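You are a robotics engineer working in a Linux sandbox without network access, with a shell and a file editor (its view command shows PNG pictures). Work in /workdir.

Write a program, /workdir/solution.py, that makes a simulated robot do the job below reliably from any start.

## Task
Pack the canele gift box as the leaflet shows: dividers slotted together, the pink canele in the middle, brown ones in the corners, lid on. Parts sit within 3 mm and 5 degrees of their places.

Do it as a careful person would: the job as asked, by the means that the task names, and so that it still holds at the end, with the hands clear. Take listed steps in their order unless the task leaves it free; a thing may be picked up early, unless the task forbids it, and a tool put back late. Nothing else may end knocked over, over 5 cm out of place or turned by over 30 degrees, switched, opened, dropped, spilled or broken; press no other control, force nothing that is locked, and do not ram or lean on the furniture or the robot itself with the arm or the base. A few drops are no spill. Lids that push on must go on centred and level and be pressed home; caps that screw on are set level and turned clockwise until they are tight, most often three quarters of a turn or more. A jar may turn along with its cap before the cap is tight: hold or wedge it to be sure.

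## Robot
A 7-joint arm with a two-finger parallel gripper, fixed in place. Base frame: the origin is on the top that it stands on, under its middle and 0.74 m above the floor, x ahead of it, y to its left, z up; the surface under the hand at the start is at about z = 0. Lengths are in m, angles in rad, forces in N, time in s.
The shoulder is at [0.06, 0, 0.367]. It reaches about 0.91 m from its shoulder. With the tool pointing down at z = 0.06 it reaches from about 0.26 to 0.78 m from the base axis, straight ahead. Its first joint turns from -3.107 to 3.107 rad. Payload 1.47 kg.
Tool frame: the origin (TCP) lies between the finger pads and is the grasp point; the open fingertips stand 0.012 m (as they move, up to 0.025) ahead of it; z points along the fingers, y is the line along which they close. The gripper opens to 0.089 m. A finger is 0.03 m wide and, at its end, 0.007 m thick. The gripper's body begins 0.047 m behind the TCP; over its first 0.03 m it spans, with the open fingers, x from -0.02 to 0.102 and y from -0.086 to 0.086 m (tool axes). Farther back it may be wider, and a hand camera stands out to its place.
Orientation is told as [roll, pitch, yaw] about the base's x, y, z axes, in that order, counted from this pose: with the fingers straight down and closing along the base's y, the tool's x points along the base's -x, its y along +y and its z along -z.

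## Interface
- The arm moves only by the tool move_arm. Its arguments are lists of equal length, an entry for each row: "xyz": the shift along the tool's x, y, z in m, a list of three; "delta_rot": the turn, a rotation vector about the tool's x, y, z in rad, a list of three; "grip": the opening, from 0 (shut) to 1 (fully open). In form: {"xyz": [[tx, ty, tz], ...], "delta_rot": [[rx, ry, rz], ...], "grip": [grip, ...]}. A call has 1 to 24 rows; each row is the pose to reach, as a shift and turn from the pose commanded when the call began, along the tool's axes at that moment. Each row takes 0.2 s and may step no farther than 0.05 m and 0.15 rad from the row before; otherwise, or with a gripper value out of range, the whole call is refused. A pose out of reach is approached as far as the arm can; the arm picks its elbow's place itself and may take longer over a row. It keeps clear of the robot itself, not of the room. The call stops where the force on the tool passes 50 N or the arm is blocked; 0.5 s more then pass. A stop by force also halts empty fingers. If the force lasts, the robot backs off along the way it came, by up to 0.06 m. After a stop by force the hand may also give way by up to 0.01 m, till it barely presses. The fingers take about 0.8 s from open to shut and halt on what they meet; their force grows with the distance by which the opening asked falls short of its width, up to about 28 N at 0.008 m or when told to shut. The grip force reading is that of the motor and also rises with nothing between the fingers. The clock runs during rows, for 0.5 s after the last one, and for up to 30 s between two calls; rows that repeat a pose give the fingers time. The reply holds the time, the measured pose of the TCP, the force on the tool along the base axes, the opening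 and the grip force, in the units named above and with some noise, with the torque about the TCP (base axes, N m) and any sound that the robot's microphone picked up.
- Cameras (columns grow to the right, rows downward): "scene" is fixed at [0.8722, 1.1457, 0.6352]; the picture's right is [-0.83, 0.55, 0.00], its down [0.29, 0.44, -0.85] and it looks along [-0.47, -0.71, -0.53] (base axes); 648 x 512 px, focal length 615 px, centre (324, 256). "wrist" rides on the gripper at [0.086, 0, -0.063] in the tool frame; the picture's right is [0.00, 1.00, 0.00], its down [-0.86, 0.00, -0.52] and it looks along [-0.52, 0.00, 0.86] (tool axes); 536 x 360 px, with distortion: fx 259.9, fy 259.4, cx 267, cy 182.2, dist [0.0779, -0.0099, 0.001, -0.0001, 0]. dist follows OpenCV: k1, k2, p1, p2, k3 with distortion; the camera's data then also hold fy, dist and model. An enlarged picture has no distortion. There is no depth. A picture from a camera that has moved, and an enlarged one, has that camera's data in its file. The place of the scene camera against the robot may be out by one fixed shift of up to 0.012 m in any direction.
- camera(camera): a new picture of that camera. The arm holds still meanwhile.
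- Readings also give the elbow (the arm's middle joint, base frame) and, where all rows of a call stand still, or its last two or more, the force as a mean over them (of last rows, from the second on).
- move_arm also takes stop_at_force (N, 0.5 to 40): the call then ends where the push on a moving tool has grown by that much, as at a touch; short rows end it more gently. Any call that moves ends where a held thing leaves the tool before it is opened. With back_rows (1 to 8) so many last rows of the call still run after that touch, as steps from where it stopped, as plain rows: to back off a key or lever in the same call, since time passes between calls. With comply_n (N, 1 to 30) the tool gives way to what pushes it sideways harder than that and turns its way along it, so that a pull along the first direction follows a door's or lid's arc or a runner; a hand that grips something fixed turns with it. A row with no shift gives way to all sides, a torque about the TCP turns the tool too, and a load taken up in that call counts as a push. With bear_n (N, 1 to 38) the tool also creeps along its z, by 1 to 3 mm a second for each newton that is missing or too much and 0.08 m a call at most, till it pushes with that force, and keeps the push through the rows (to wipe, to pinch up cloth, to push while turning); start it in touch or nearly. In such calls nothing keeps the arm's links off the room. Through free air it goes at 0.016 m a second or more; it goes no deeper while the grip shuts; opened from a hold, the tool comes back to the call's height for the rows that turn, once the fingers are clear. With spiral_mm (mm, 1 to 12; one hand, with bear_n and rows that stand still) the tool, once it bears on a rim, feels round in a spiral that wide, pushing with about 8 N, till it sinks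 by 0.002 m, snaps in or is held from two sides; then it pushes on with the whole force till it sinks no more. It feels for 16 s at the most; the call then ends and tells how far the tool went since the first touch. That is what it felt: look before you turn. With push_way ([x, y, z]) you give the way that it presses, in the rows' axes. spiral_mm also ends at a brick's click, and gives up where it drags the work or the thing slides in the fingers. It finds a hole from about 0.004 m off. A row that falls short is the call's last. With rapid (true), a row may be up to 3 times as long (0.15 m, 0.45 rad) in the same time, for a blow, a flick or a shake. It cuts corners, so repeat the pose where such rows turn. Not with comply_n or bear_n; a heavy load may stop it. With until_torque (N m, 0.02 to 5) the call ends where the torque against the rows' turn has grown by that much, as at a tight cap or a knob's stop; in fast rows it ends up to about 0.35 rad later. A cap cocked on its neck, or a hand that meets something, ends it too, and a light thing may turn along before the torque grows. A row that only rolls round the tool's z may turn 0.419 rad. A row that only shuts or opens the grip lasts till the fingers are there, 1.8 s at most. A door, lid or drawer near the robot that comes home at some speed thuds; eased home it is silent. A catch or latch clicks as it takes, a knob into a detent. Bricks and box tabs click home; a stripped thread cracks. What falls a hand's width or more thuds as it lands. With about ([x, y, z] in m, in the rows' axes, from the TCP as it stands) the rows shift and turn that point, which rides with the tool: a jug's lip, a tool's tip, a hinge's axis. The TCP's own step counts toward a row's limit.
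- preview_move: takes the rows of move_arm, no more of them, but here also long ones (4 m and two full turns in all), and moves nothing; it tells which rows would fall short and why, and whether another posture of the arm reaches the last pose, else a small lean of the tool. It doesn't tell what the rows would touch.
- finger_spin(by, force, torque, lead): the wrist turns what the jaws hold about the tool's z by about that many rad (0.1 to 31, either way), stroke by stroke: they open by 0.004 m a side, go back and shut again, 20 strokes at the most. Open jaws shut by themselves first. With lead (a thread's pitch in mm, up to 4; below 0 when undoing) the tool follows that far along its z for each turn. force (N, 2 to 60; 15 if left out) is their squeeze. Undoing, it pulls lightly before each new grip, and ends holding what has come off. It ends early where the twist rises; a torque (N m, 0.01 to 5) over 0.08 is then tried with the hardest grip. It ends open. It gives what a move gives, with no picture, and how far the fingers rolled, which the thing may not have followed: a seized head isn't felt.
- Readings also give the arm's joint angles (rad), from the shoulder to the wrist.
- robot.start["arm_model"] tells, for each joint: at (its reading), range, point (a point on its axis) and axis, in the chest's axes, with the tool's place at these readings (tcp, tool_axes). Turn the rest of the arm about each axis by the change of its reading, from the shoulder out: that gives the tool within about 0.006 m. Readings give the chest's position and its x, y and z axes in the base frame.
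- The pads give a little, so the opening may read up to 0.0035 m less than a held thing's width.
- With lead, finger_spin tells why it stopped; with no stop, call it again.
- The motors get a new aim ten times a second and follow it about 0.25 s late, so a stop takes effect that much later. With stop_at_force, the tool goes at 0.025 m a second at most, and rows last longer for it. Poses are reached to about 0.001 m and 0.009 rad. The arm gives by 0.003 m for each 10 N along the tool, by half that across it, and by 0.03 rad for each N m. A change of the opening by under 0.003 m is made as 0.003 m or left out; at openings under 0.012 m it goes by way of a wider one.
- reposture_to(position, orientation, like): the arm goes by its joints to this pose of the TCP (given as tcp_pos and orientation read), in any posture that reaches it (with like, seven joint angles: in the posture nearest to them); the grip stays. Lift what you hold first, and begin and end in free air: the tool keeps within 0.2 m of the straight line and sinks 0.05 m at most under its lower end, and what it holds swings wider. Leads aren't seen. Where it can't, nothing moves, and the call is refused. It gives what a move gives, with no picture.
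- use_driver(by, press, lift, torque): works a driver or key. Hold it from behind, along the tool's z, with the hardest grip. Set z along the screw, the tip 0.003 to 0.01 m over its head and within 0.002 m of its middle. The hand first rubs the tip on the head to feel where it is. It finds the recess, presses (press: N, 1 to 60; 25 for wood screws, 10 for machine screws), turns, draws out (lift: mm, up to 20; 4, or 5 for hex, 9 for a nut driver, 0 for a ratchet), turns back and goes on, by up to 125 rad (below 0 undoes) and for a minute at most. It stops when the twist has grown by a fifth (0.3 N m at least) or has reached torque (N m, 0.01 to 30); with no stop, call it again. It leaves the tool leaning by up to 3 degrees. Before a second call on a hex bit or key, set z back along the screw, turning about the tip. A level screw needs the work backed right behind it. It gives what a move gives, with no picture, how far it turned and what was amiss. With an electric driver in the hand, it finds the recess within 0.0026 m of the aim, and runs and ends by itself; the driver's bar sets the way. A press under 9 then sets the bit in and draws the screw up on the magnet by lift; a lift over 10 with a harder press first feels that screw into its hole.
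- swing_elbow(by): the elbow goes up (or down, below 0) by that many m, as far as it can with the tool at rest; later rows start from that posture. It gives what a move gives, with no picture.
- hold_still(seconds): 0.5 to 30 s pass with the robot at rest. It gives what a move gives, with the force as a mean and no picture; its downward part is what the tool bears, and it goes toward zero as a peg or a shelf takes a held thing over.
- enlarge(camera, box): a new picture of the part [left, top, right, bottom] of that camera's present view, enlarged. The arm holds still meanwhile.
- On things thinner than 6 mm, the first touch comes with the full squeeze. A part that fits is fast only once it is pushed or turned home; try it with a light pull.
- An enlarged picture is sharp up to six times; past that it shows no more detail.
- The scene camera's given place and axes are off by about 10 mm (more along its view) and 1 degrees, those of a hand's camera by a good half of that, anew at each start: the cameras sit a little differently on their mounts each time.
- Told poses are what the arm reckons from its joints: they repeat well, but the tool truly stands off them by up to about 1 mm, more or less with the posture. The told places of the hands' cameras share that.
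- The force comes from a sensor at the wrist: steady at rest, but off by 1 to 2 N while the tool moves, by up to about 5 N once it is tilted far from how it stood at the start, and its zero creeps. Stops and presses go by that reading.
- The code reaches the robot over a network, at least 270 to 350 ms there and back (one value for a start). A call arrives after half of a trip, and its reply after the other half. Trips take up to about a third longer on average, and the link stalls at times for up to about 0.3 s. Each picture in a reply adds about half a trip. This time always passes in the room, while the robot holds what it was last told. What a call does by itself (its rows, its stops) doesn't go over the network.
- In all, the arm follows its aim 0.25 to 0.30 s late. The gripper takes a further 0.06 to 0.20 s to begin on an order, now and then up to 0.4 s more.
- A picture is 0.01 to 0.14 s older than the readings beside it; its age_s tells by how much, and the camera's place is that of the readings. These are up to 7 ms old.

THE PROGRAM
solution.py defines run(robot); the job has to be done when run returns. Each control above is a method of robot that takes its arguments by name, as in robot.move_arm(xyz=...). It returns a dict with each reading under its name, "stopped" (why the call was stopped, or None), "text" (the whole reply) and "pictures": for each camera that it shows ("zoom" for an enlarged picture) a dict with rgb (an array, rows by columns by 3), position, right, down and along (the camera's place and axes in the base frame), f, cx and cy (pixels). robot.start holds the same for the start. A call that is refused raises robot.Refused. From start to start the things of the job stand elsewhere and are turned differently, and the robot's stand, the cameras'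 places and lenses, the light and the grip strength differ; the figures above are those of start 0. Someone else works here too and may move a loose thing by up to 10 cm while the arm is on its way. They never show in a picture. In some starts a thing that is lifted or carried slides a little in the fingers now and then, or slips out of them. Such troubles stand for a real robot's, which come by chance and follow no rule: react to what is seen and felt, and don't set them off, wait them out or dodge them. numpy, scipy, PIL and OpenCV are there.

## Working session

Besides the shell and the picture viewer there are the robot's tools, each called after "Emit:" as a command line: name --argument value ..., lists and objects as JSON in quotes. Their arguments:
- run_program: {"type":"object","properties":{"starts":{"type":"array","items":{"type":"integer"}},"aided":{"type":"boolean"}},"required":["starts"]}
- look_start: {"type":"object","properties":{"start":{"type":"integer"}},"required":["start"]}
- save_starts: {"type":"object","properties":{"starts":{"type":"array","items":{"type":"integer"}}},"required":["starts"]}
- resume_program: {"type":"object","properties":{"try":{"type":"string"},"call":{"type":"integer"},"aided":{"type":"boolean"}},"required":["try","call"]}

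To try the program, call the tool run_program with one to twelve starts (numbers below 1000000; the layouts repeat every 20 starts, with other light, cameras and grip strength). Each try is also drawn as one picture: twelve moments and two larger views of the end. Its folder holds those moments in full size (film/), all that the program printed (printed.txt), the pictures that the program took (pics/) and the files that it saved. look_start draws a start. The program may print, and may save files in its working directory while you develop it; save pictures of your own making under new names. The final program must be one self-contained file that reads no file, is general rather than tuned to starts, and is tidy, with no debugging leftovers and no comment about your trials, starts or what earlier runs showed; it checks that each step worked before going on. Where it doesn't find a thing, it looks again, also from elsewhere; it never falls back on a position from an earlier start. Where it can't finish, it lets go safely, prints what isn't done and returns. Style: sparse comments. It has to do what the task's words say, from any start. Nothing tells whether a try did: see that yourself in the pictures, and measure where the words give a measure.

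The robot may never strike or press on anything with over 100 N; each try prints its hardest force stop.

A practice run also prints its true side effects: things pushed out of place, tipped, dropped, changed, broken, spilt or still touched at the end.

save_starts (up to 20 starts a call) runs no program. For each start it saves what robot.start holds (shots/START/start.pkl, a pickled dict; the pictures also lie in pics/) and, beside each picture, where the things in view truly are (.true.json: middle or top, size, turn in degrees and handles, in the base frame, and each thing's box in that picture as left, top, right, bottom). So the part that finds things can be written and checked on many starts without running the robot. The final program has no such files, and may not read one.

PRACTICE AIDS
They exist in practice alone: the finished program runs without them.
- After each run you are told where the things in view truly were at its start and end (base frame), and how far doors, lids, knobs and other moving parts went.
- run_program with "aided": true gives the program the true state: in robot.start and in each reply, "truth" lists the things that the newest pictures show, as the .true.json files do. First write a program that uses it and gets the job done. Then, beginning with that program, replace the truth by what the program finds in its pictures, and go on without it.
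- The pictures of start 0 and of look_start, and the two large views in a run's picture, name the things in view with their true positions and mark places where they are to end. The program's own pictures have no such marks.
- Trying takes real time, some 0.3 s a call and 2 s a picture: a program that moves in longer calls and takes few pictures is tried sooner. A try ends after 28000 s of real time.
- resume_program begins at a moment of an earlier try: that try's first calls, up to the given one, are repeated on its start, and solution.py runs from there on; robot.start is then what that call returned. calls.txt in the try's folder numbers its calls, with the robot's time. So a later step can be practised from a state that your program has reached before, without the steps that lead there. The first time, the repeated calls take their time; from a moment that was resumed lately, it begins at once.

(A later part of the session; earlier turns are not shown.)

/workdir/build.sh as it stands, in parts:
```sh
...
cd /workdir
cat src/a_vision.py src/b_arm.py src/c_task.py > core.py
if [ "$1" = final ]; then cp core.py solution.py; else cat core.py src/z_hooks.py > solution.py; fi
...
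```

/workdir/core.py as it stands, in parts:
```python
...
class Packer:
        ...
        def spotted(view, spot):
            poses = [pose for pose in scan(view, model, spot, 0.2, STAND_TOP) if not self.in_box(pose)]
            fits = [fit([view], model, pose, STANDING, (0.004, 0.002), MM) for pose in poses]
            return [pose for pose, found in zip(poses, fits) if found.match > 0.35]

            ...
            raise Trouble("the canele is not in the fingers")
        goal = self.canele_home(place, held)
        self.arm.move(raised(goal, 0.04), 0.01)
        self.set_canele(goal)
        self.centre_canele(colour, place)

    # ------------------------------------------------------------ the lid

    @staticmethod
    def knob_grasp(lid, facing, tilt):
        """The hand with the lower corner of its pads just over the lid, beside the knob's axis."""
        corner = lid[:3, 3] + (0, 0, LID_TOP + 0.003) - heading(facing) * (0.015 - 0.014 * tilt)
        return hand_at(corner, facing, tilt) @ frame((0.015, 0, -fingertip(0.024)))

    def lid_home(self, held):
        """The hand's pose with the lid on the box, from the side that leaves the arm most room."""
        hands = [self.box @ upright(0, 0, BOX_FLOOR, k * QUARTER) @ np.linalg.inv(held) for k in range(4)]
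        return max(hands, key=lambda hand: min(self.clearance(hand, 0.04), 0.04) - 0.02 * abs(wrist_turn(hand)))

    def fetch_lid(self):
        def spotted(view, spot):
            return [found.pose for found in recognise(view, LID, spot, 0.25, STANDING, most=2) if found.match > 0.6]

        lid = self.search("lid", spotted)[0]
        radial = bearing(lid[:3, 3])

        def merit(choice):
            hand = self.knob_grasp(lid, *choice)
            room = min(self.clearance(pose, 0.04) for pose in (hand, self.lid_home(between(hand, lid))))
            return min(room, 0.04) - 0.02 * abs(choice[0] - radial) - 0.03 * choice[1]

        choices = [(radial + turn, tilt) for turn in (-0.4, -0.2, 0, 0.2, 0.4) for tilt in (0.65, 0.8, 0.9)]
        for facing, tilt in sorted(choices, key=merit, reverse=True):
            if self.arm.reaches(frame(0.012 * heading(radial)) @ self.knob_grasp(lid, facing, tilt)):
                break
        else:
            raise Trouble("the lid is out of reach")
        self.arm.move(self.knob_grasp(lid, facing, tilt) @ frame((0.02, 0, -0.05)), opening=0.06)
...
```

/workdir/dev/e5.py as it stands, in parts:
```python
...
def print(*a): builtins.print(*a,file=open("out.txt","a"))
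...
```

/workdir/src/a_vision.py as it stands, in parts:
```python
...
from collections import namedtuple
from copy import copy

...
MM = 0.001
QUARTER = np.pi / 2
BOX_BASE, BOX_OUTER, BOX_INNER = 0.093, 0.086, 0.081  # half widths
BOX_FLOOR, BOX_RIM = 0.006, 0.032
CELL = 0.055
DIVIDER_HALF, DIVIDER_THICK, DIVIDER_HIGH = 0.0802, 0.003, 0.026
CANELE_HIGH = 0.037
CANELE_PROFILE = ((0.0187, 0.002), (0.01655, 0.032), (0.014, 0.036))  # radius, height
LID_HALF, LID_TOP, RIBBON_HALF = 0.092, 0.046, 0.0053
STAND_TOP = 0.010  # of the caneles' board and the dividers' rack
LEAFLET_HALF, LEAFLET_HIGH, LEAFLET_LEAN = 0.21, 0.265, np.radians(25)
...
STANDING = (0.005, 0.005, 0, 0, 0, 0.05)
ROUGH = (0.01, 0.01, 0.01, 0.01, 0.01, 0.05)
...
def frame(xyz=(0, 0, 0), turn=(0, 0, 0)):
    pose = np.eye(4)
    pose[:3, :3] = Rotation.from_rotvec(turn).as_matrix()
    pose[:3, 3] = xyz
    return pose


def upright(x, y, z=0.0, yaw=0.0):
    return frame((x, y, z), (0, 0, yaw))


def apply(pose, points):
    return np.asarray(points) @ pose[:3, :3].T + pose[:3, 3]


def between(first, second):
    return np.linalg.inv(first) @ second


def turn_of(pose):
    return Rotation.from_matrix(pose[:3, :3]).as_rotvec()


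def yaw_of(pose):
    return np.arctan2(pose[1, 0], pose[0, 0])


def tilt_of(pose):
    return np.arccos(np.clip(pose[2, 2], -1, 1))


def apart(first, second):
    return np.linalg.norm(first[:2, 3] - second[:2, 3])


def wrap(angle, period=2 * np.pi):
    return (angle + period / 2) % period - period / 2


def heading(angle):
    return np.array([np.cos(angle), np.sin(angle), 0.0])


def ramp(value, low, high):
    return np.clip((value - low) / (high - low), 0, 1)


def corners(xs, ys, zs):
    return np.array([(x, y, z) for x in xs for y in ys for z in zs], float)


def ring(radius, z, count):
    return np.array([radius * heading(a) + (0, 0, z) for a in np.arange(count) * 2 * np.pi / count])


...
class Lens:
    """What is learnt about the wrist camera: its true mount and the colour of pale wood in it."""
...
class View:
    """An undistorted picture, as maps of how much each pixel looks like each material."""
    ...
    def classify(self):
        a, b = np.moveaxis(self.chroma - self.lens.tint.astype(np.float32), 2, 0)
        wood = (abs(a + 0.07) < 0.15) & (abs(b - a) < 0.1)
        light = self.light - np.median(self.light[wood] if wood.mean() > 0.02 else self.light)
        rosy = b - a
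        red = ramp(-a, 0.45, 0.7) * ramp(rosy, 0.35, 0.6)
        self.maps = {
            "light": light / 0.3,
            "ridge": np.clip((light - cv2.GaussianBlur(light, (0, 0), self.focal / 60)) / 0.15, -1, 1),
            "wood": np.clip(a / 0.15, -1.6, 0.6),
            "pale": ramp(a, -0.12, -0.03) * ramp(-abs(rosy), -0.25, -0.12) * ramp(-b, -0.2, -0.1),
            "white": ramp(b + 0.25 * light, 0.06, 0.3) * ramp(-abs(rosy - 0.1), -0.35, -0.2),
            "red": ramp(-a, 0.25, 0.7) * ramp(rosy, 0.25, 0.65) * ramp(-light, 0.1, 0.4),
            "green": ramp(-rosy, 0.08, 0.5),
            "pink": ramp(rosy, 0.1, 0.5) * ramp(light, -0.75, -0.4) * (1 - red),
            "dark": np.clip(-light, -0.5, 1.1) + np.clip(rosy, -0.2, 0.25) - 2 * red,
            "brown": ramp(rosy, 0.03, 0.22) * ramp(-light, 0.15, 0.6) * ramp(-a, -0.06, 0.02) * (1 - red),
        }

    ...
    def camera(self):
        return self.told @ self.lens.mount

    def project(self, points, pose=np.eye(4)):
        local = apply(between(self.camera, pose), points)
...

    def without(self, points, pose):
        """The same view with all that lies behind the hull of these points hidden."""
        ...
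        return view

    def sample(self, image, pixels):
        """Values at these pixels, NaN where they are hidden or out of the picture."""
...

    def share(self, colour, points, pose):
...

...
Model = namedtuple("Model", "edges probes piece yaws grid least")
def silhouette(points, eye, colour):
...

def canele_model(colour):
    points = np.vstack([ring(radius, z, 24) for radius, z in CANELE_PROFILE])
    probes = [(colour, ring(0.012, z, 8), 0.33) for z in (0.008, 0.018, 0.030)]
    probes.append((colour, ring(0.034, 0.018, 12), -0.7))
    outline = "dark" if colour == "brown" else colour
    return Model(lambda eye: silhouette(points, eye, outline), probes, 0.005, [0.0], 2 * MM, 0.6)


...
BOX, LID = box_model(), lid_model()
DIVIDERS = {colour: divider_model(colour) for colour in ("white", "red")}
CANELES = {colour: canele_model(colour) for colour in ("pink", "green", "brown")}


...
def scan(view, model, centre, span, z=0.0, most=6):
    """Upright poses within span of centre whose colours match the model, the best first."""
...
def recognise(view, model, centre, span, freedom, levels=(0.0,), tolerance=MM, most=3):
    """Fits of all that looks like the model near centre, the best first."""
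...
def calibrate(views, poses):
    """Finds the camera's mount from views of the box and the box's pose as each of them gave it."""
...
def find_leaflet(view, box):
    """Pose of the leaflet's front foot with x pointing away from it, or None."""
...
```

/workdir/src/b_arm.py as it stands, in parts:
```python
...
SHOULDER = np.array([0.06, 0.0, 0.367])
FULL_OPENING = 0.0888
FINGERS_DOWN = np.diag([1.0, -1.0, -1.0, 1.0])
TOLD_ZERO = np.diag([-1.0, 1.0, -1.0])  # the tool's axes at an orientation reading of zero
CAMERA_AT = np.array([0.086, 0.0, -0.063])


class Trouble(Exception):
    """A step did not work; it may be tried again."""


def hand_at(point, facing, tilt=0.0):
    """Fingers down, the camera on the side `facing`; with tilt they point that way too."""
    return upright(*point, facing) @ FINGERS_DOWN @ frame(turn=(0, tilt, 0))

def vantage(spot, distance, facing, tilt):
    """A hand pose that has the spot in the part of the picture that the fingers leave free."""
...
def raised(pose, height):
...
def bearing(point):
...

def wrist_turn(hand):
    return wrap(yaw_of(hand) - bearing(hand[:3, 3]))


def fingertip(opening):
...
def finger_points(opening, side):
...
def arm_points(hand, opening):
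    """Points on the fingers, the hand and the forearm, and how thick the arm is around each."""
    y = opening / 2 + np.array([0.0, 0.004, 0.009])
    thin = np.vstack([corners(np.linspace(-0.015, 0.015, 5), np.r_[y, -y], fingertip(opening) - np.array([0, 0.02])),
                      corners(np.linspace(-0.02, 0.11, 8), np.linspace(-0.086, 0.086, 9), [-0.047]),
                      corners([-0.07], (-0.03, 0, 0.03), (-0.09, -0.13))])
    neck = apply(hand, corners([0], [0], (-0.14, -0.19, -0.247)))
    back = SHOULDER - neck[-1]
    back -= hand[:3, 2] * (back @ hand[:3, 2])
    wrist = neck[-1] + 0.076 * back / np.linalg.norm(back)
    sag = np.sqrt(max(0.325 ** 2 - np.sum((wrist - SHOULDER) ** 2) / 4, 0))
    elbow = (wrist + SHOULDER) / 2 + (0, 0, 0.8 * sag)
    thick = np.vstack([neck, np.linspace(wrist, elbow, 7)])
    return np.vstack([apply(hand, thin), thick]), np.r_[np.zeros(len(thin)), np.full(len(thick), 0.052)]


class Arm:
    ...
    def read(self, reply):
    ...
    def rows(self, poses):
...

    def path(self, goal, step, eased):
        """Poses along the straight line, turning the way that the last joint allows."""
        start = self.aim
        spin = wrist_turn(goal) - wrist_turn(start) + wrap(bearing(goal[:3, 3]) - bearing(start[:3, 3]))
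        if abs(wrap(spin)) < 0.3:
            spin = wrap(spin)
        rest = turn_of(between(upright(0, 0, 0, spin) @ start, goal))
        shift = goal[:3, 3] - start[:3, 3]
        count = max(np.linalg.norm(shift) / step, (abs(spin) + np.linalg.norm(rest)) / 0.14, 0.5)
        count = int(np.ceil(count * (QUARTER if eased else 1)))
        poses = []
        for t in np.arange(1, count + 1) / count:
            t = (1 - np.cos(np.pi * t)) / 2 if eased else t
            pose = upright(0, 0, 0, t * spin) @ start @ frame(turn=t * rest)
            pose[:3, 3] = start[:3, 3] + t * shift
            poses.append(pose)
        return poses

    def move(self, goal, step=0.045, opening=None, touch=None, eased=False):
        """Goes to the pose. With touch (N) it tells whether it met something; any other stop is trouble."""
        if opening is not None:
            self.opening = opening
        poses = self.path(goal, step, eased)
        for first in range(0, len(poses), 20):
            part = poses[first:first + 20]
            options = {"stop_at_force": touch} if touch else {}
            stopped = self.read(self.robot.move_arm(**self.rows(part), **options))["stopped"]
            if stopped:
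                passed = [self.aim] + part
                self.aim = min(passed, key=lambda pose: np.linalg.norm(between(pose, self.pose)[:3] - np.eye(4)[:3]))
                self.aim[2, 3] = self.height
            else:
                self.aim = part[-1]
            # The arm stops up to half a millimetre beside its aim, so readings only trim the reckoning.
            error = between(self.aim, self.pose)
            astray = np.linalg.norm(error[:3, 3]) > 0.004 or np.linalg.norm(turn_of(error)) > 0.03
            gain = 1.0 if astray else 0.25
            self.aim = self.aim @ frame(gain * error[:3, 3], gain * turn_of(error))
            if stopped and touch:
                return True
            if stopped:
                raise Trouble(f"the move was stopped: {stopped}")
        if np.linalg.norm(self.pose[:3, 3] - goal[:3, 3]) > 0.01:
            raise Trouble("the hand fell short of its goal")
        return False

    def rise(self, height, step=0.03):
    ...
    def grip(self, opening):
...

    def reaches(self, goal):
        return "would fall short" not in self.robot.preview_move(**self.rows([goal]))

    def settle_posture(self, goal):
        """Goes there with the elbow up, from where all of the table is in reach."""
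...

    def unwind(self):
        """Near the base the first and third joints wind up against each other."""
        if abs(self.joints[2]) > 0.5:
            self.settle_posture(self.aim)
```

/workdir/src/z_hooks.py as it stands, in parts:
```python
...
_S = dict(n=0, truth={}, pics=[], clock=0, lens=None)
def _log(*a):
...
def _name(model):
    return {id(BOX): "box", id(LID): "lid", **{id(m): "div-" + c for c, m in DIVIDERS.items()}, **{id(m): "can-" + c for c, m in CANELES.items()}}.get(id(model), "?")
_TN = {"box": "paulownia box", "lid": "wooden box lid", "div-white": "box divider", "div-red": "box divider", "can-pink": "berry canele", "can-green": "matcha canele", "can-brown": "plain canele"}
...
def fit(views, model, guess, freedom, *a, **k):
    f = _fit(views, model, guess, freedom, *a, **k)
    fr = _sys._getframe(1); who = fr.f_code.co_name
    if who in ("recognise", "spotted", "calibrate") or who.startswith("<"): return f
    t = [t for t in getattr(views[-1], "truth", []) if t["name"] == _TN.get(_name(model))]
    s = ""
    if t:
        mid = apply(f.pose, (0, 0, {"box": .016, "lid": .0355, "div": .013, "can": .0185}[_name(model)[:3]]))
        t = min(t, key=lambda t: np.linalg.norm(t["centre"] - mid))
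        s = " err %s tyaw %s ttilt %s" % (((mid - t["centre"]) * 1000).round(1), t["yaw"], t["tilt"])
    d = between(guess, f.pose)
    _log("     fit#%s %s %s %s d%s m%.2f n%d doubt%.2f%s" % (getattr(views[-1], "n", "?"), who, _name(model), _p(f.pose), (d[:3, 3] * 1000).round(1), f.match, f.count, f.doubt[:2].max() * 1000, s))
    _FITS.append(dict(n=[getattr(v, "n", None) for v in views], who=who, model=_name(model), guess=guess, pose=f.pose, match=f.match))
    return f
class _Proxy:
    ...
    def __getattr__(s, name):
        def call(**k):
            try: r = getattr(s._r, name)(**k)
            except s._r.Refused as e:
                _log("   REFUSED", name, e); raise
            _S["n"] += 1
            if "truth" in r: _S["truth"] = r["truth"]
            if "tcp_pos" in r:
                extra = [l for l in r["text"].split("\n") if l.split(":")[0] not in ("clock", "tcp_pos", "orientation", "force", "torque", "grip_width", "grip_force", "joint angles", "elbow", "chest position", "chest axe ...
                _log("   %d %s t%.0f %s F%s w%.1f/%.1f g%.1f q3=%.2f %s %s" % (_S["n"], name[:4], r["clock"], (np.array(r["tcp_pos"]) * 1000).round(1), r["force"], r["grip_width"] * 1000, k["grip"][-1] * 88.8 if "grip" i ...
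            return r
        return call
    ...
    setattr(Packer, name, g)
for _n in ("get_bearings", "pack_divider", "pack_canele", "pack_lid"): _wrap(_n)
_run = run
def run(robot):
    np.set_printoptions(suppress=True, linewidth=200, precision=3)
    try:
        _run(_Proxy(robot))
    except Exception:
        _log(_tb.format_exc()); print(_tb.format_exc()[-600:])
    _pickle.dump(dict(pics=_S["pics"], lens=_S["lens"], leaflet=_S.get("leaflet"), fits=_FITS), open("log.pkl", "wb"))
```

```bash
cd /workdir && rm -rf src_v2 && cp -r src src_v2 && python - <<'E'
import re
p='src/a_vision.py'; s=open(p).read()
s=s.replace('''            "dark": np.clip(''','''            "rosy": ramp(rosy, -0.05, 0.4),
            "dark": np.clip(''')
s=s.replace('''def canele_model(colour):
    points = np.vstack([ring(radius, z, 24) for radius, z in CANELE_PROFILE])
    probes''','''def canele_model(colour, outline):
    probes''')
s=s.replace('''    outline = "dark" if colour == "brown" else colour
    return Model(lambda eye: silhouette(points, eye, outline)''','''    return Model(lambda eye: silhouette(CANELE_POINTS, eye, outline)''')
s=s.replace('''CANELES = {colour: canele_model(colour) for colour in ("pink", "green", "brown")}
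''','''CANELE_POINTS = np.vstack([ring(radius, z, 24) for radius, z in CANELE_PROFILE])
CANELES = {colour: canele_model(colour, outline)
           for colour, outline in (("pink", "pink"), ("green", "green"), ("brown", "dark"))}
CANELES_IN_SHADE = dict(CANELES, brown=canele_model("brown", "rosy"))
''')
open(p,'w').write(s)

p='src/b_arm.py'; s=open(p).read()
s=s.replace('''def wrist_turn(hand):
    return wrap(yaw_of(hand) - bearing(hand[:3, 3]))
''','''def radius_of(point):
    return np.hypot(point[0] - SHOULDER[0], point[1] - SHOULDER[1])


def polar(radius, angle, z=0.0):
    return SHOULDER * (1, 1, 0) + radius * heading(angle) + (0, 0, z)


def wrist_turn(hand):
    return wrap(yaw_of(hand) - bearing(hand[:3, 3]))


def strain(hand):
    """How far the wrist is from the distances that the arm reaches with ease."""
    distance = np.linalg.norm(apply(hand, (0, 0, -NECK)) - SHOULDER)
    return max(0.0, 0.23 - distance, distance - 0.69)
''')
s=s.replace('''CAMERA_AT = np.array([0.086, 0.0, -0.063])
''','''CAMERA_AT = np.array([0.086, 0.0, -0.063])
NECK = 0.247  # from the TCP back to the wrist
''')
s=s.replace('''(-0.14, -0.19, -0.247)))
    back = SHOULDER - neck[-1]
''','''(-0.14, -0.19, -NECK)))
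    back = -heading(bearing(neck[-1]))
''')
a=s.index('    def path(self'); b=s.index('    def move(self')
s=s[:a]+'''    @staticmethod
    def path(start, goal, step, eased=False):
        """Poses on an arc round the base, turning the way that the last joint allows."""
        first, last = start[:3, 3], goal[:3, 3]
        swing = wrap(bearing(last) - bearing(first))
        spin = wrist_turn(goal) - wrist_turn(start) + swing
        if abs(wrap(spin)) < 0.3:
            spin = wrap(spin)
        rest = turn_of(between(upright(0, 0, 0, spin) @ start, goal))
        near, far = radius_of(first), radius_of(last)
        length = np.linalg.norm([swing * max(near, far), far - near, last[2] - first[2]])
        count = max(length / step, (abs(spin) + np.linalg.norm(rest)) / 0.14, 0.5)
        count = int(np.ceil(count * (QUARTER if eased else 1)))
        poses = []
        for t in np.arange(1, count + 1) / count:
            t = (1 - np.cos(np.pi * t)) / 2 if eased else t
            pose = upright(0, 0, 0, t * spin) @ start @ frame(turn=t * rest)
            pose[:3, 3] = polar(near + t * (far - near), bearing(first) + t * swing, first[2] + t * (last[2] - first[2]))
            poses.append(pose)
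        return poses

'''+s[b:]
s=s.replace("poses = self.path(goal, step, eased)","poses = self.path(self.aim, goal, step, eased)")
s=s.replace('''            raise Trouble("the hand fell short of its goal")
        return False
''','''            raise OutOfReach("the hand fell short of its goal")
        return False

    def travel(self, goal, opening):
        """Takes the empty hand to a pose in free air, in another posture if need be."""
        try:
            self.move(goal, opening=opening)
        except OutOfReach:
            self.settle_posture(goal)
        if abs(self.joints[2]) > 0.6:  # near the base the first and third joints wind up against each other
            self.settle_posture(goal)
''')
s=s.replace('''    """A step did not work; it may be tried again."""
''','''    """A step did not work; it may be tried again."""


class OutOfReach(Trouble):
    pass
''')
s=s.replace('''    def reaches(self, goal):
        return "would fall short" not in self.robot.preview_move(**self.rows([goal]))
''','''    def reaches(self, *goals):
        poses = []
        for start, goal in zip((self.aim,) + goals, goals):
            poses += self.path(start, goal, 0.1)[::-5][::-1]
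        return "would fall short" not in self.robot.preview_move(**self.rows(poses))
''')
a=s.index('\n    def unwind')
s=s[:a]
open(p,'w').write(s)
E
cat > src/c_task.py <<'E'


# ---------------------------------------------------------------- the job

# Places in the box, whose x points away from the leaflet
DIVIDER_PLACES = [("white", upright(x * CELL / 2, 0, BOX_FLOOR, QUARTER)) for x in (-1, 1)] \
    + [("red", upright(0, y * CELL / 2, BOX_FLOOR)) for y in (-1, 1)]
CANELE_PLACES = [(colour, upright(x * CELL, y * CELL, BOX_FLOOR)) for colour, cells in (
    ("pink", [(0, 0)]), ("green", [(0, 1), (1, 0), (-1, 0), (0, -1)]),
    ("brown", [(1, 1), (-1, 1), (1, -1), (-1, -1)])) for x, y in cells]

DIVIDER_GRASP = frame((0.004, 0, 0.037)) @ FINGERS_DOWN
CANELE_HOLD = 0.0275  # the pads begin here, so that they stay above the dividers
CANELE_OPENING = 0.043
PINCH = {"pink": 0.0291, "green": 0.0297, "brown": 0.0297}
ALL_ROUND = np.radians(np.arange(-165, 166, 15))
TRIES = 5


def canele_grasp(pose, facing, tilt):
    """The hand with the top of the canele between its pads."""
    hand = hand_at(apply(pose, (0, 0, CANELE_HOLD)), facing, tilt)
    lean = lean_in(between(hand, pose))
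    return hand @ frame((0.015 * np.clip(lean / 0.9, -1, 1), 0, 0.006 * ramp(abs(lean), 0.6, 1.2) - fingertip(0.036)))


def lean_in(held):
    """How far a held thing's axis is turned from the fingers' roots toward the camera."""
    return np.arctan2(held[0, 2], -held[2, 2])


def setting_down(held, spot, facing, tilt):
    """The hand's pose with the held canele resting on the spot."""
    hand = hand_at((0, 0, 0), facing, tilt)
    foot = apply(hand @ held, CANELE_POINTS)[:, 2].min() - CANELE_PROFILE[0][1]
    return frame(spot - np.r_[apply(hand, held[:3, 3])[:2], foot]) @ hand


def knob_grasp(lid, facing, tilt):
    """The hand with the lower corner of its pads just over the lid, beside the knob's axis."""
    corner = lid[:3, 3] + (0, 0, LID_TOP + 0.003) - heading(facing) * (0.015 - 0.014 * tilt)
    return hand_at(corner, facing, tilt) @ frame((0.015, 0, -fingertip(0.024)))


class Packer:
    def __init__(self, robot):
        self.robot = robot
        self.arm = Arm(robot)
        self.lens = Lens()
        self.wrist = robot.start["pictures"]["wrist"]
        self.camera_in_hand = between(self.arm.pose, View(self.wrist, self.lens).told)
        self.box = self.leaflet = None
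        self.last_seen = {}
        self.approached = []
        self.caneles = []
        self.vacated = []
        self.packed = []
        self.way_back = []
        self.in_doubt = False

    # ------------------------------------------------------------ looking

    def look(self, points=None):
        """A wrist picture, enlarged to these points."""
        size = np.array(self.wrist["rgb"].shape[1::-1], float)
        corner, extent = np.zeros(2), size
        if points is not None:
            local = apply(np.linalg.inv(self.arm.pose @ self.camera_in_hand @ self.lens.mount), points)
            pixels = self.wrist["f"] * local[:, :2] / local[:, 2:] + (self.wrist["cx"], self.wrist["cy"])
            pixels = np.clip(pixels, 0, size)
            extent = size * np.clip(1.08 * (np.ptp(pixels, axis=0) / size).max(), 0.2, 1)
            corner = np.clip((pixels.min(0) + pixels.max(0) - extent) / 2, 0, size - extent)
        box = [int(round(v)) for v in np.r_[corner, corner + extent]]
        view = View(self.robot.enlarge(camera="wrist", box=box)["pictures"]["zoom"], self.lens)
        for side in (-1, 1):
            view = view.without(finger_points(self.arm.width, side), self.arm.pose)
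        return view

    def look_at(self, pose, half, high):
        return self.look(pose[:3, 3] + corners((-half, half), (-half, half), (0, high)))

    @property
    def outward(self):
        return yaw_of(self.box)

    def overview(self, spot, distance=0.34):
        spot = polar(max(radius_of(spot), 0.3), bearing(spot))
        excess = radius_of(spot) - 0.62
        facing = self.outward if excess < 0 else bearing(spot)
        self.arm.rise(0.1)
        self.arm.travel(vantage(spot, distance, facing, 0.26 + np.clip(2 * excess, 0, 0.5)), FULL_OPENING)
        return self.look()

    def behind_leaflet(self, pose):
        if self.leaflet is None:
            return False
        x, y = between(self.leaflet, pose)[:2, 3]
        return x < 0.012 and abs(y) < LEAFLET_HALF + 0.02

    def in_box(self, pose):
        return abs(between(self.box, pose)[:2, 3]).max() < BOX_OUTER

    def search(self, kind, spotted):
        """Looks where things of this kind were last seen, then all along the table."""
        def visits(pose):
            return sum(apart(pose, earlier) < 0.015 for earlier in self.approached)

        spots = [apply(self.box, (x, y, 0)) for x in (0, 0.12) for y in (0.22, -0.22, 0.42, -0.42, 0)]
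        spots = [spot for spot in spots if radius_of(spot) < 0.9]
        if kind in self.last_seen:
            near = self.last_seen[kind]
            spots = [near] + sorted(spots, key=lambda spot: np.linalg.norm(spot - near))
        found = []
        for spot in spots:
            found += [pose for pose in spotted(self.overview(spot), spot) if not self.behind_leaflet(pose)]
            if found and min(map(visits, found)) < 3:
                break
        if not found:
            raise Trouble(f"no {kind} is to be seen")
        self.approached.append(min(found, key=visits))
        return self.approached[-1]

    # ------------------------------------------------------------ room

    def clearance(self, hand, opening, caneles=()):
        """How near the arm comes to the table, the leaflet and these caneles."""
        points, thickness = arm_points(hand, opening)
        z = points[:, 2]
        gaps = [z]
        if self.leaflet is not None:
            x, y, _ = apply(np.linalg.inv(self.leaflet), points).T
            gaps.append(np.max([x * np.cos(LEAFLET_LEAN) + z * np.sin(LEAFLET_LEAN),
                                abs(y) - LEAFLET_HALF, z - LEAFLET_HIGH], 0))
        for pose in caneles:
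            gaps.append(np.maximum(np.linalg.norm(points[:, :2] - pose[:2, 3], axis=1) - 0.019, z - 0.048))
        return (np.min(gaps, 0) - thickness).min()

    def choose(self, hands, room, caneles=(), lift=0.0):
        """Of these hand poses, one that has room and is within reach, also when lifted."""
        def merit(hand):
            return (min(self.clearance(hand, CANELE_OPENING, caneles), room) - 0.2 * strain(raised(hand, lift))
                    - 0.001 * abs(wrap(yaw_of(hand) - self.outward)))

        for hand in sorted(hands, key=merit, reverse=True)[:6]:
            if self.clearance(hand, CANELE_OPENING) > 0 and self.arm.reaches(raised(hand, lift), hand):
                return hand
        raise OutOfReach("the arm does not get there")

    def look_closely(self, pose, distance, tilt, facings):
        self.arm.move(self.choose([vantage(pose[:3, 3], distance, facing, tilt) for facing in facings], 0.02),
                      opening=CANELE_OPENING)
        return self.look_at(pose, 0.032, CANELE_HIGH)

    def look_down_on(self, pose):
        return self.look_closely(pose, 0.19, 0.35, self.outward + ALL_ROUND)

    # ------------------------------------------------------------ the box

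    def spot_box(self, view, centre, span):
        fits = recognise(view, BOX, centre, span, ROUGH, (-0.02, -0.01, 0, 0.01, 0.02), 1.5 * MM, 2)
        return fits[0].pose if fits and fits[0].match > 0.8 and fits[0].count > 30 else None

    def find_box(self):
        scene = self.robot.start["pictures"]["scene"]
        middle = bearing(np.array(scene["position"]) - np.array(scene["along"]) * scene["position"][2] / scene["along"][2])
        self.arm.rise(0.36)
        for radius in (0.52, 0.62):
            for facing in middle + np.array([0, -0.45, 0.45, -0.9, 0.9]):
                spot = polar(radius, facing)
                self.arm.settle_posture(vantage(spot, 0.45, facing, 0.26))
                box = self.spot_box(self.look(), spot, 0.3)
                if box is not None:
                    self.take_box_pose(box, facing)
                    return
        raise Trouble("the box is not to be seen")

    def take_box_pose(self, pose, outward):
        self.box = upright(*pose[:2, 3], 0, outward + wrap(yaw_of(pose) - outward, QUARTER))

    def get_bearings(self):
        """Finds the box and the leaflet, and calibrates the camera on the box from several sides."""
        self.lens.mount = np.eye(4)
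        self.find_box()
        for facing in self.outward + np.array([0, -1, 1]) * QUARTER:
            self.arm.move(vantage(self.box[:3, 3], 0.42, facing, 0.1), opening=FULL_OPENING)
            wide = self.look()
            self.leaflet = find_leaflet(wide, self.box)
            if self.leaflet is not None:
                self.take_box_pose(self.box, yaw_of(self.leaflet))
                break
        views, poses = [], []
        for turn, ahead, aside, height in ((-1, 0.03, -0.03, 0.17), (0, 0.04, 0.06, 0.2), (1, 0.03, 0.03, 0.17),
                                           (0, 0.025, 0.035, 0.11), (0, 0.025, -0.035, 0.11)):
            side = self.box @ upright(0, 0, 0, turn * QUARTER)
            self.arm.move(hand_at(apply(side, (ahead, aside, height)), yaw_of(side)))
            views.append(self.look_at(self.box, 0.115, BOX_RIM))
            poses.append(self.spot_box(views[-1], self.box[:2, 3], 0.04))
            if poses[-1] is None:
                raise Trouble("the box is no longer where it was")
        box, match = calibrate(views, poses)
        if match < 0.7:
            raise Trouble("the pictures of the box do not agree")
        self.take_box_pose(box, self.outward)
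        steps = np.linspace(-0.05, 0.05, 11)
        pixels = views[1].project(corners(steps, steps, [BOX_FLOOR]), self.box)[0]
        self.lens.tint = np.array([np.nanmedian(views[1].sample(views[1].chroma[..., k], pixels)) for k in (0, 1)])
        wide.classify()
        self.leaflet = find_leaflet(wide, self.box) if self.leaflet is not None else None
        for kind, model in (("divider", DIVIDERS["red"]), ("canele", CANELES["green"])):
            for pose in scan(wide, model, self.box[:2, 3], 0.35, STAND_TOP, 1):
                self.last_seen[kind] = pose[:3, 3]

    def track_box(self, view):
        """Updates the box's pose from this picture; tells whether it showed the box."""
        found = fit([view], BOX, self.box, STANDING, (0.004, 0.002, 0.0015), 0.7 * MM)
        if found.match < 0.55 or found.doubt[:2].max() > 0.5 * MM:
            fits = recognise(view, BOX, self.box[:2, 3], 0.14, STANDING, tolerance=0.7 * MM, most=5)
            if not fits or fits[0].match < 0.65 or fits[0].count < 20 or fits[0].doubt[:2].max() > 0.5 * MM:
                return False
            found = fits[0]
        self.take_box_pose(found.pose, self.outward)
        return True

    def inspect(self):
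        """A picture of the box from straight above."""
        self.arm.rise(0.1)
        for distance, half in ((0.28, 0.115), (0.4, 0.25), (0.28, 0.115), (0.34, 0.25), (0.28, 0.115)):
            self.arm.travel(vantage(self.box[:3, 3], distance, self.outward, 0.35), FULL_OPENING)
            before = self.box
            view = self.look_at(self.box, half, CANELE_HIGH)
            if self.track_box(view) and apart(before, self.box) < 0.015 and half < 0.2:
                return view
        raise Trouble("the box is not to be seen")

    def line_up(self, hover):
        """Goes to hover(), a pose over the box, until a picture from there confirms the box's place."""
        for _ in range(4):
            self.arm.move(hover(), 0.03, eased=True)
            before = self.box
            if not self.track_box(self.look()):
                self.arm.move(hand_at(apply(self.box, (0.06, 0, 0.22)), self.outward), 0.03, eased=True)
                if not self.track_box(self.look()):
                    break
                if apart(before, self.box) < 0.002:
                    return self.arm.move(hover(), 0.03, eased=True)
            elif apart(before, self.box) < 0.01:
                return
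        raise Trouble("the box is not to be seen")

    # ------------------------------------------------------------ dividers

    def handy(self, pose):
        """The divider's pose, with the end that suits the wrist as its x."""
        return min((pose, pose @ upright(0, 0, 0, np.pi)),
                   key=lambda p: abs(wrap(yaw_of(p) - (self.outward + wrap(bearing(p[:3, 3]) - self.outward) / 2))))

    def spot_dividers(self, view, spot, colour):
        lids = scan(view, LID, spot, 0.3, most=1)
        found = []
        for pose in scan(view, DIVIDERS[colour], spot, 0.2, STAND_TOP):
            ribbon = any(apart(pose, lid) < LID_HALF for lid in lids)
            repeat = any(abs(between(other, pose)[1, 3]) < 0.012 for other in found)
            if not (ribbon or repeat or self.in_box(pose)):
                if fit([view], DIVIDERS[colour], pose, STANDING, (0.004, 0.002), MM).match > 0.3:
                    found.append(pose)
        return found

    def fetch_divider(self, colour):
        """Takes a divider of this colour and returns its pose in the hand."""
        model = DIVIDERS[colour]
        pose = self.handy(self.search("divider", lambda view, spot: self.spot_dividers(view, spot, colour)))
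        for _ in range(3):
            self.arm.move(pose @ frame((0.012, 0, 0.052)) @ DIVIDER_GRASP, opening=0.018)
            view = self.look(apply(pose, corners((-0.09, 0.095), (-0.02, 0.02), (0, DIVIDER_HIGH))))
            poses = scan(view, model, pose[:2, 3], 0.012, STAND_TOP, 1)
            if not poses:
                raise Trouble(f"the {colour} divider is no longer there")
            found = fit([view], model, self.handy(poses[0]), STANDING, (0.005, 0.003, 0.0015))
            aside, pose = abs(between(pose, found.pose)[1, 3]), found.pose
            if aside < 0.003 and found.match > 0.6 and found.doubt[0] < MM:
                break
        else:
            raise Trouble(f"the {colour} divider is not clearly seen")
        self.arm.move(pose @ frame((0, 0, 0.02)) @ DIVIDER_GRASP)
        if self.arm.move(pose @ DIVIDER_GRASP, 0.004, touch=5):
            raise Trouble("the fingers met something beside the divider")
        self.way_back = [self.arm.aim]
        self.arm.grip(0)
        if not 0.0015 < self.arm.width < 0.006:
            raise Trouble("the fingers missed the divider")
        self.last_seen["divider"] = pose[:3, 3]
        self.last_seen["lid"] = self.box[:3, 3] + 1.7 * (pose[:3, 3] - self.box[:3, 3])
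        x, _, z = between(self.arm.pose, pose)[:3, 3]
        self.arm.rise(0.09, 0.012)
        return frame((x, 0, z)) @ FINGERS_DOWN

    def divider_in_hand(self, colour, held):
        """The pads centre it, so only its place along them is searched widely."""
        pose = self.arm.pose @ held
        view = self.look(apply(pose, corners((0.02, 0.095), (-0.01, 0.01), (0, DIVIDER_HIGH))))
        for freedom, reaches in (((0, 0.0005, 0, 0, 0, 0.008), [MM]), ((0.005, 0, 0, 0, 0, 0), [8 * MM, 3 * MM]),
                                 ((0.002, 0.0003, 0, 0, 0, 0.004), [MM])):
            found = fit([view], DIVIDERS[colour], pose, freedom, reaches)
            pose = found.pose
        if found.match < 0.5 or found.doubt[0] > MM:
            raise Trouble("the divider is not in the fingers as it was")
        return between(self.arm.pose, pose)

    def insert_divider(self, colour, place, held):
        def home():
            return self.handy(self.box @ place) @ np.linalg.inv(held)

        for offsets in (((0, 0), (1, 0), (0, 1), (0, -1)), ((0, 0), (-1, 0), (1, 1), (1, -1))):
            self.line_up(lambda: raised(home() @ frame((0.02, 0, 0)), 0.06))
            held = self.divider_in_hand(colour, held)
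            goal = home()
            self.arm.move(raised(goal, 0.036), 0.02)
            for x, y in offsets:
                aim = goal @ frame((x * 1.2 * MM, y * 1.2 * MM, 0))
                if not self.arm.move(raised(aim, 0.016), 1.3 * MM, touch=3):
                    touched = self.arm.move(raised(aim, -0.003), 0.002, touch=5)
                    short = self.arm.height - goal[2, 3]
                    if short < 0.007:
                        self.arm.grip(0.013)
                        if short > 1.5 * MM or not touched:
                            self.press_divider(place)
                        return
                self.arm.rise(goal[2, 3] + 0.03, 0.005)
        raise Trouble("the divider does not go in")

    def press_divider(self, place):
        top = self.handy(self.box @ place) @ frame((0, 0, DIVIDER_HIGH + fingertip(0))) @ FINGERS_DOWN
        self.arm.rise(top[2, 3] + 0.012, 0.01)
        self.arm.grip(0)
        self.arm.move(raised(top, -0.002), 0.002, touch=5)
        if self.arm.height > top[2, 3] + 0.0025:
            raise Trouble("the divider does not go down")

    def divider_sits(self, colour, place):
        view = self.inspect()
        found = fit([view], DIVIDERS[colour], self.box @ place, (0.001, 0.003, 0, 0, 0, 0.02), (0.003, 0.0015), MM)
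        return found.match > 0.5 and apart(found.pose, self.box @ place) < 0.002

    def pack_divider(self, colour, place):
        if self.in_doubt and self.divider_sits(colour, place):
            return self.press_divider(place)
        self.insert_divider(colour, place, self.fetch_divider(colour))
        if not self.divider_sits(colour, place):
            raise Trouble("the divider is not in its slots")

    # ------------------------------------------------------------ caneles

    def spot_caneles(self, view, spot, colour):
        seen = [(kind, pose) for kind, model in CANELES.items() for pose in scan(view, model, spot, 0.25, STAND_TOP)]
        self.caneles = [pose for _, pose in seen]
        loose = [pose for kind, pose in seen if kind == colour and not self.in_box(pose)]
        return sorted(loose, key=lambda pose: apart(pose, self.box))

    def others(self, pose):
        return [other for other in self.caneles if apart(other, pose) > 0.025]

    def locate_canele(self, colour, guess):
        """Its pose from close pictures, exactly upright if it stands."""
        model = CANELES[colour]
        views = [self.look_down_on(guess)]
        poses = scan(views[0], model, guess[:2, 3], 0.02, guess[2, 3], 1)
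        if not poses:
            raise Trouble(f"the {colour} canele is no longer there")
        views.append(self.look_closely(poses[0], 0.16, -0.2, self.outward + ALL_ROUND))
        rough = fit(views, model, poses[0], (0.01, 0.01, 0.01, 0, 0, 0), (0.01, 0.005, 0.002), 0.9 * MM).pose
        leaning = fit(views, model, rough, (0.005, 0.005, 0.005, 0.2, 0.2, 0), tolerance=0.9 * MM)
        level = min((0.0, STAND_TOP), key=lambda z: abs(z - rough[2, 3]))
        standing = fit(views, model, upright(*rough[:2, 3], level), (0.005, 0.005, 0, 0, 0, 0), tolerance=0.9 * MM)
        if standing.match > 0.6 and tilt_of(leaning.pose) < 0.14:
            return standing.pose
        views.append(self.look_closely(poses[0], 0.18, -0.2, yaw_of(self.arm.aim) + np.array([-1.6, -1.1, 1.1, 1.6])))
        middle = frame((0, 0, CANELE_HIGH / 2))
        turns = [lean * heading(k * np.pi / 4) for lean in (0.4, QUARTER) for k in range(8)] + [(np.pi, 0, 0)]
        fits = [fit(views, model, rough @ middle @ frame(turn=turn) @ np.linalg.inv(middle),
                    (0.008, 0.008, 0.008, 0.3, 0.3, 0), tolerance=0.9 * MM) for turn in turns]
        best = max(fits, key=lambda found: found.match)
        if best.match < 0.55:
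            raise Trouble(f"the {colour} canele is not clearly seen")
        return best.pose

    def take_canele(self, colour, pose, hand):
        """Closes on it and returns its pose in the hand."""
        self.arm.move(raised(hand, 0.016 + 0.025 * np.sin(tilt_of(pose))), 0.03, opening=CANELE_OPENING)
        self.arm.move(hand, 0.002, touch=3)
        if self.arm.height > hand[2, 3] + (0.006 if tilt_of(pose) > 1 else 0.002):
            raise Trouble("the fingers met something beside the canele")
        self.way_back = [self.arm.aim]
        self.arm.grip(PINCH[colour])
        if not self.arm.holding:
            raise Trouble("the fingers missed the canele")
        held = between(self.arm.pose, pose)
        held[1, 3] = 0
        return held

    def set_canele(self, goal):
        if self.arm.move(raised(goal, 0.005), 0.003, touch=3) and self.arm.height > goal[2, 3] + 0.01:
            raise Trouble("the canele met something on its way down")
        self.arm.move(raised(goal, -0.3 * MM), 0.7 * MM, touch=2.5)
        self.arm.grip(CANELE_OPENING - 0.002)
        self.arm.rise(goal[2, 3] + 0.02, 0.005)

    def stand_canele(self, colour, pose):
        """Moves a canele that lies, leans or is out of reach to where it can be taken from above."""
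        others = self.others(pose)
        towards = np.arctan2(pose[1, 2], pose[0, 2])
        facings = ALL_ROUND if tilt_of(pose) < 0.1 else [towards] if tilt_of(pose) > 0.6 else [towards, towards + np.pi]
        hand = self.choose([canele_grasp(pose, facing, tilt) for tilt in (-0.2, 0, -0.35, 0.2) for facing in facings],
                           0.004, others, 0.07)
        held = self.take_canele(colour, pose, hand)
        self.arm.rise(hand[2, 3] + 0.07, 0.01)
        ahead = [polar(radius_of(pose[:3, 3]) + step, bearing(pose[:3, 3])) for step in (0, 0.06, 0.12)]
        for spots in (self.vacated, ahead):
            spots = [spot for spot in spots if strain(hand_at(spot + (0, 0, 0.1), 0)) == 0
                     and all(apart(frame(spot), other) > 0.06 for other in others)]
            if spots:
                break
        tilt = np.clip(lean_in(held), -0.35, 1.1)
        goal = self.choose([setting_down(held, spot, facing, tilt) for spot in spots for facing in ALL_ROUND],
                           0.02, others, 0.07)
        self.arm.move(raised(goal, 0.07), 0.03, eased=True)
        self.arm.move(raised(goal, 0.02), 0.01)
        self.set_canele(goal)
        self.arm.rise(0.12)
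        return upright(*(goal @ held)[:2, 3], STAND_TOP)

    def fetch_canele(self, colour):
        """Takes a canele of this colour from above and returns its pose in the hand."""
        pose = self.search("canele", lambda view, spot: self.spot_caneles(view, spot, colour))
        for _ in range(3):
            pose = self.locate_canele(colour, pose)
            if tilt_of(pose) == 0:
                try:
                    hand = self.choose([canele_grasp(pose, facing, 0) for facing in self.outward + ALL_ROUND],
                                       0.008, self.others(pose), 0.05)
                except OutOfReach:
                    pass
                else:
                    held = self.take_canele(colour, pose, hand)
                    self.vacated.append(pose[:3, 3])
                    self.last_seen["canele"] = np.mean(self.vacated, 0)
                    self.arm.rise(0.11, 0.01)
                    return held
            pose = self.stand_canele(colour, pose)
        raise Trouble(f"the {colour} canele does not stand where it can be taken")

    def canele_home(self, place, held, facing):
        return setting_down(held, (self.box @ place)[:3, 3], facing, 0)

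    def canele_in_cell(self, colour, place):
        """Where the canele stands in this cell, or None."""
        self.arm.rise(0.09)
        view = self.look_down_on(self.box @ place)
        self.track_box(self.look())
        cell, model = self.box @ place, CANELES_IN_SHADE[colour]
        poses = scan(view, model._replace(probes=model.probes[:3]), cell[:2, 3], 0.012, BOX_FLOOR, 1)
        if not poses:
            return None
        found = max((fit([view], model, guess, (0.005, 0.005, 0, 0, 0, 0), tolerance=MM) for guess in (cell, poses[0])),
                    key=lambda found: found.match)
        return found.pose if found.match > 0.55 else None

    def pack_canele(self, colour, place):
        pose = None
        if self.in_doubt:
            self.inspect()
            pose = self.canele_in_cell(colour, place)
        if pose is None:
            held = self.fetch_canele(colour)
            over = upright(max(place[0, 3], 0.02), place[1, 3], BOX_FLOOR + 0.055)
            self.line_up(lambda: self.canele_home(over, held, self.outward))
            goal = self.canele_home(place, held, self.outward)
            self.arm.move(raised(goal, 0.045), 0.02, eased=True)
            if not self.arm.holding:
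                raise Trouble("the canele is not in the fingers")
            self.set_canele(goal)
            pose = self.canele_in_cell(colour, place)
        for _ in range(3):
            if pose is None:
                break
            if apart(pose, self.box @ place) < 0.002:
                self.packed.append((colour, place, self.box))
                return
            held = self.take_canele(colour, pose, canele_grasp(pose, self.outward, 0))
            self.arm.rise(self.arm.height + 0.005, 0.002)
            self.set_canele(self.canele_home(place, held, self.outward))
            pose = self.canele_in_cell(colour, place)
        raise Trouble(f"the {colour} canele does not stand in the middle of its cell")

    def check_caneles(self):
        """Sees to caneles that are missing, or were packed before the box was moved."""
        view = self.inspect()
        for colour, place, box in self.packed[:len(CANELE_PLACES)]:
            if apart(box, self.box) > 0.005 or not view.share(colour, ring(0.009, 0.034, 12), self.box @ place) > 0.5:
                self.in_doubt = True
                self.pack_canele(colour, place)

    # ------------------------------------------------------------ the lid

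    def lid_home(self, held):
        """The hand's pose with the lid on the box, from the side that leaves the arm most room."""
        hands = [self.box @ upright(0, 0, BOX_FLOOR, k * QUARTER) @ np.linalg.inv(held) for k in range(4)]
        return max(hands, key=lambda hand: min(self.clearance(hand, 0.04), 0.04) - 0.02 * abs(wrist_turn(hand)))

    def spot_lids(self, view, spot):
        return [found.pose for found in recognise(view, LID, spot, 0.25, STANDING, most=2) if found.match > 0.6]

    def take_lid(self, lid, freedom):
        """Takes it by the knob and returns its pose in the hand."""
        radial = bearing(lid[:3, 3])

        def merit(choice):
            hand = knob_grasp(lid, *choice)
            room = min(self.clearance(pose, 0.04) for pose in (hand, self.lid_home(between(hand, lid))))
            return min(room, 0.04) - 0.02 * abs(choice[0] - radial) - 0.03 * choice[1]

        choices = [(radial + turn, tilt) for turn in (-0.4, -0.2, 0, 0.2, 0.4) for tilt in (0.65, 0.8, 0.9)]
        for facing, tilt in sorted(choices, key=merit, reverse=True):
            if self.arm.reaches(frame(0.012 * heading(radial)) @ knob_grasp(lid, facing, tilt)):
                break
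        else:
            raise OutOfReach("the lid is out of reach")
        self.arm.move(knob_grasp(lid, facing, tilt) @ frame((0.02, 0, -0.05)), opening=0.06)
        found = fit([self.look()], LID, lid, freedom, tolerance=0.8 * MM)
        if found.match < 0.55:
            raise Trouble("the lid is no longer there")
        hand = knob_grasp(found.pose, facing, tilt)
        self.arm.move(raised(hand, 0.03), opening=0.045)
        if self.arm.move(hand, 0.004, touch=5):
            raise Trouble("the fingers met something beside the knob")
        self.way_back = [self.arm.aim]
        self.arm.grip(0)
        if not 0.017 < self.arm.width < 0.03:
            raise Trouble("the fingers missed the knob")
        held = between(self.arm.pose, found.pose)
        self.arm.move(raised(self.arm.aim, 0.07), 0.015)
        return held

    def carry_lid(self, held):
        """Brings it to the box without passing over the leaflet's foot."""
        x, y = between(self.box, self.arm.pose @ held)[:2, 3]
        stations = [frame(self.box[:3, :3] @ (0.0, np.sign(y) * 0.2, 0.1)) @ self.lid_home(held)]
        if x < 0:
            stations.insert(0, frame(self.box[:3, :3] @ (-x, np.sign(y) * 0.7 * x, 0)) @ self.arm.aim)
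        for station in stations:
            self.arm.move(station, 0.025, eased=True)
            self.way_back.append(station)

    def lid_in_hand(self, held):
        found = fit([self.look()], LID, self.arm.pose @ held, (0.005, 0.005, 0.005, 0.05, 0.05, 0.05), tolerance=0.8 * MM)
        if found.match < 0.45:
            raise Trouble("the lid is not in the fingers as it was")
        return between(self.arm.pose, found.pose)

    def lower_lid(self, held):
        for x, y in ((0, 0), (1, 0), (-1, 0), (0, 1), (0, -1), (0, 0)):
            self.arm.move(raised(self.lid_home(held), 0.05), 0.025, eased=True)
            held = self.lid_in_hand(held)
            goal = frame(self.box[:3, :3] @ (x * 1.3 * MM, y * 1.3 * MM, 0)) @ self.lid_home(held)
            self.arm.move(raised(goal, 0.044), 0.01)
            if self.arm.move(raised(goal, 0.018), 1.3 * MM, touch=3):
                if self.arm.height > goal[2, 3] + 0.031:
                    raise Trouble("the lid met something above the box")
            else:
                self.arm.move(raised(goal, -0.004), 0.002, touch=8)
                if self.arm.height < goal[2, 3] + 0.004:
                    self.arm.grip(0.045)
                    return self.arm.move(raised(self.arm.aim, 0.04), 0.015)
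        raise Trouble("the lid does not go on")

    def lid_over_box(self):
        """The lid's pose if it is on the box, however it sits, or None."""
        self.arm.rise(0.12)
        self.arm.travel(vantage(self.box[:3, 3], 0.33, self.outward, 0.35), FULL_OPENING)
        view = self.look_at(self.box, 0.125, 0.07)
        fits = recognise(view, LID, self.box[:2, 3], 0.05, (0.005, 0.005, 0.01, 0.1, 0.1, 0.05), (BOX_FLOOR, 0.02, BOX_RIM), most=1)
        return fits[0].pose if fits and fits[0].match > 0.6 else None

    def lid_sits(self, lid):
        return lid is not None and abs(lid[2, 3] - BOX_FLOOR) < 0.0025 and tilt_of(lid) < 0.035

    def pack_lid(self):
        lid = self.lid_over_box() if self.in_doubt else None
        if self.lid_sits(lid):
            return
        if lid is None:
            if self.in_doubt:
                self.inspect()
            held = self.take_lid(self.search("lid", self.spot_lids), STANDING)
            self.carry_lid(held)
        else:
            held = self.take_lid(lid, (0.005, 0.005, 0.005, 0.05, 0.05, 0.05))
        self.lower_lid(self.lid_in_hand(held))
        if not self.lid_sits(self.lid_over_box()):
            raise Trouble("the lid is not home")

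    # ------------------------------------------------------------ all of it

    def let_go(self):
        """Puts back what is in the fingers and lifts the hand."""
        if self.arm.holding and self.way_back:
            taken_at = self.way_back[0]
            with suppress(Trouble):
                self.arm.rise(taken_at[2, 3] + 0.06, 0.01)
                for station in self.way_back[:0:-1] + [raised(taken_at, 0.06)]:
                    self.arm.move(station, 0.025, eased=True)
                self.arm.move(taken_at, 0.002, touch=3)
        with suppress(Trouble):
            self.arm.grip(min(self.arm.width + 0.012, FULL_OPENING))
            self.arm.rise(0.12)

    def persist(self, step, *args):
        for attempt in range(TRIES):
            self.in_doubt = attempt > 0
            try:
                return step(*args)
            except (Trouble, self.robot.Refused):
                self.let_go()
                if attempt == TRIES - 1:
                    raise


def run(robot):
    packer = Packer(robot)
    steps = [("finding the box", packer.get_bearings, ())]
    steps += [(f"a {place[0]} divider", packer.pack_divider, place) for place in DIVIDER_PLACES]
    steps += [(f"a {place[0]} canele", packer.pack_canele, place) for place in CANELE_PLACES]
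    steps += [("the check of the caneles", packer.check_caneles, ()), ("the lid", packer.pack_lid, ())]
    for number, (_, step, args) in enumerate(steps):
        try:
            packer.persist(step, *args)
        except (Trouble, robot.Refused) as trouble:
            print(f"Stopped, as {trouble}. Not done: {', '.join(name for name, _, _ in steps[number:])}.")
            return
    print("The gift box is packed.")
E
sed -i 's/^from copy import copy/from contextlib import suppress\nfrom copy import copy/' src/a_vision.py
python - <<'E'
p='/workdir/src/z_hooks.py'; s=open(p).read()
s=s.replace('''for c, m in CANELES.items()}}.get''','''for c, m in [*CANELES.items(), *CANELES_IN_SHADE.items()]}}.get''')
s=s.replace('''    if who in ("recognise", "spotted", "calibrate") or who.startswith("<"): return f''','''    while who.startswith("<"): fr = fr.f_back; who = fr.f_code.co_name
    if who == "recognise" and fr.f_back.f_code.co_name == "lid_over_box": who = "lid_over_box"
    if who in ("recognise", "spot_dividers", "calibrate"): return f''')
s=s.replace('''            _S["n"] += 1
''','''            _S["n"] += 1
            if name == "preview_move":
                if "would fall short" in r: _log("     preview short:", r[:160].replace("\\n", " "))
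                return r
''')
s=s.replace('''for _n in ("get_bearings", "pack_divider", "pack_canele", "pack_lid")''','''for _n in ("get_bearings", "pack_divider", "pack_canele", "stand_canele", "check_caneles", "pack_lid")''')
s=s.replace('''    _pickle.dump(''','''    _final()
    _pickle.dump(''')
s=s.replace('''_run = run
''','''def _final():
    pics = [p for p in _S["pics"] if "inspect" in p["who"] and p["truth"]]
    boxes = [f for f in _FITS if f["model"] == "box"]
    if not pics: return
    p = pics[-1]; B = [f for f in boxes if f["n"] == [p["n"]]][-1]["pose"]
    out = []
    for t in p["truth"]:
        l = apply(np.linalg.inv(B), t["centre"]) * 1000
        if t["name"].endswith(" canele") and abs(l[:2]).max() < 90:
            out.append("%.1f" % np.linalg.norm(l - np.r_[55 * np.round(l[:2] / 55), 24.5]) + ("t%d" % t["tilt"] if t["tilt"] > 1 else ""))
    print("off", " ".join(out), "calls", _S["n"])
_run = run
''')
open(p,'w').write(s)
E
./build.sh; grep -n "preview" runs/018_start33/calls.txt | head -3
```

```text
1315 solution.py
378:378 608.8 s preview_move
379:379 609.2 s preview_move
380:380 609.5 s preview_move
```

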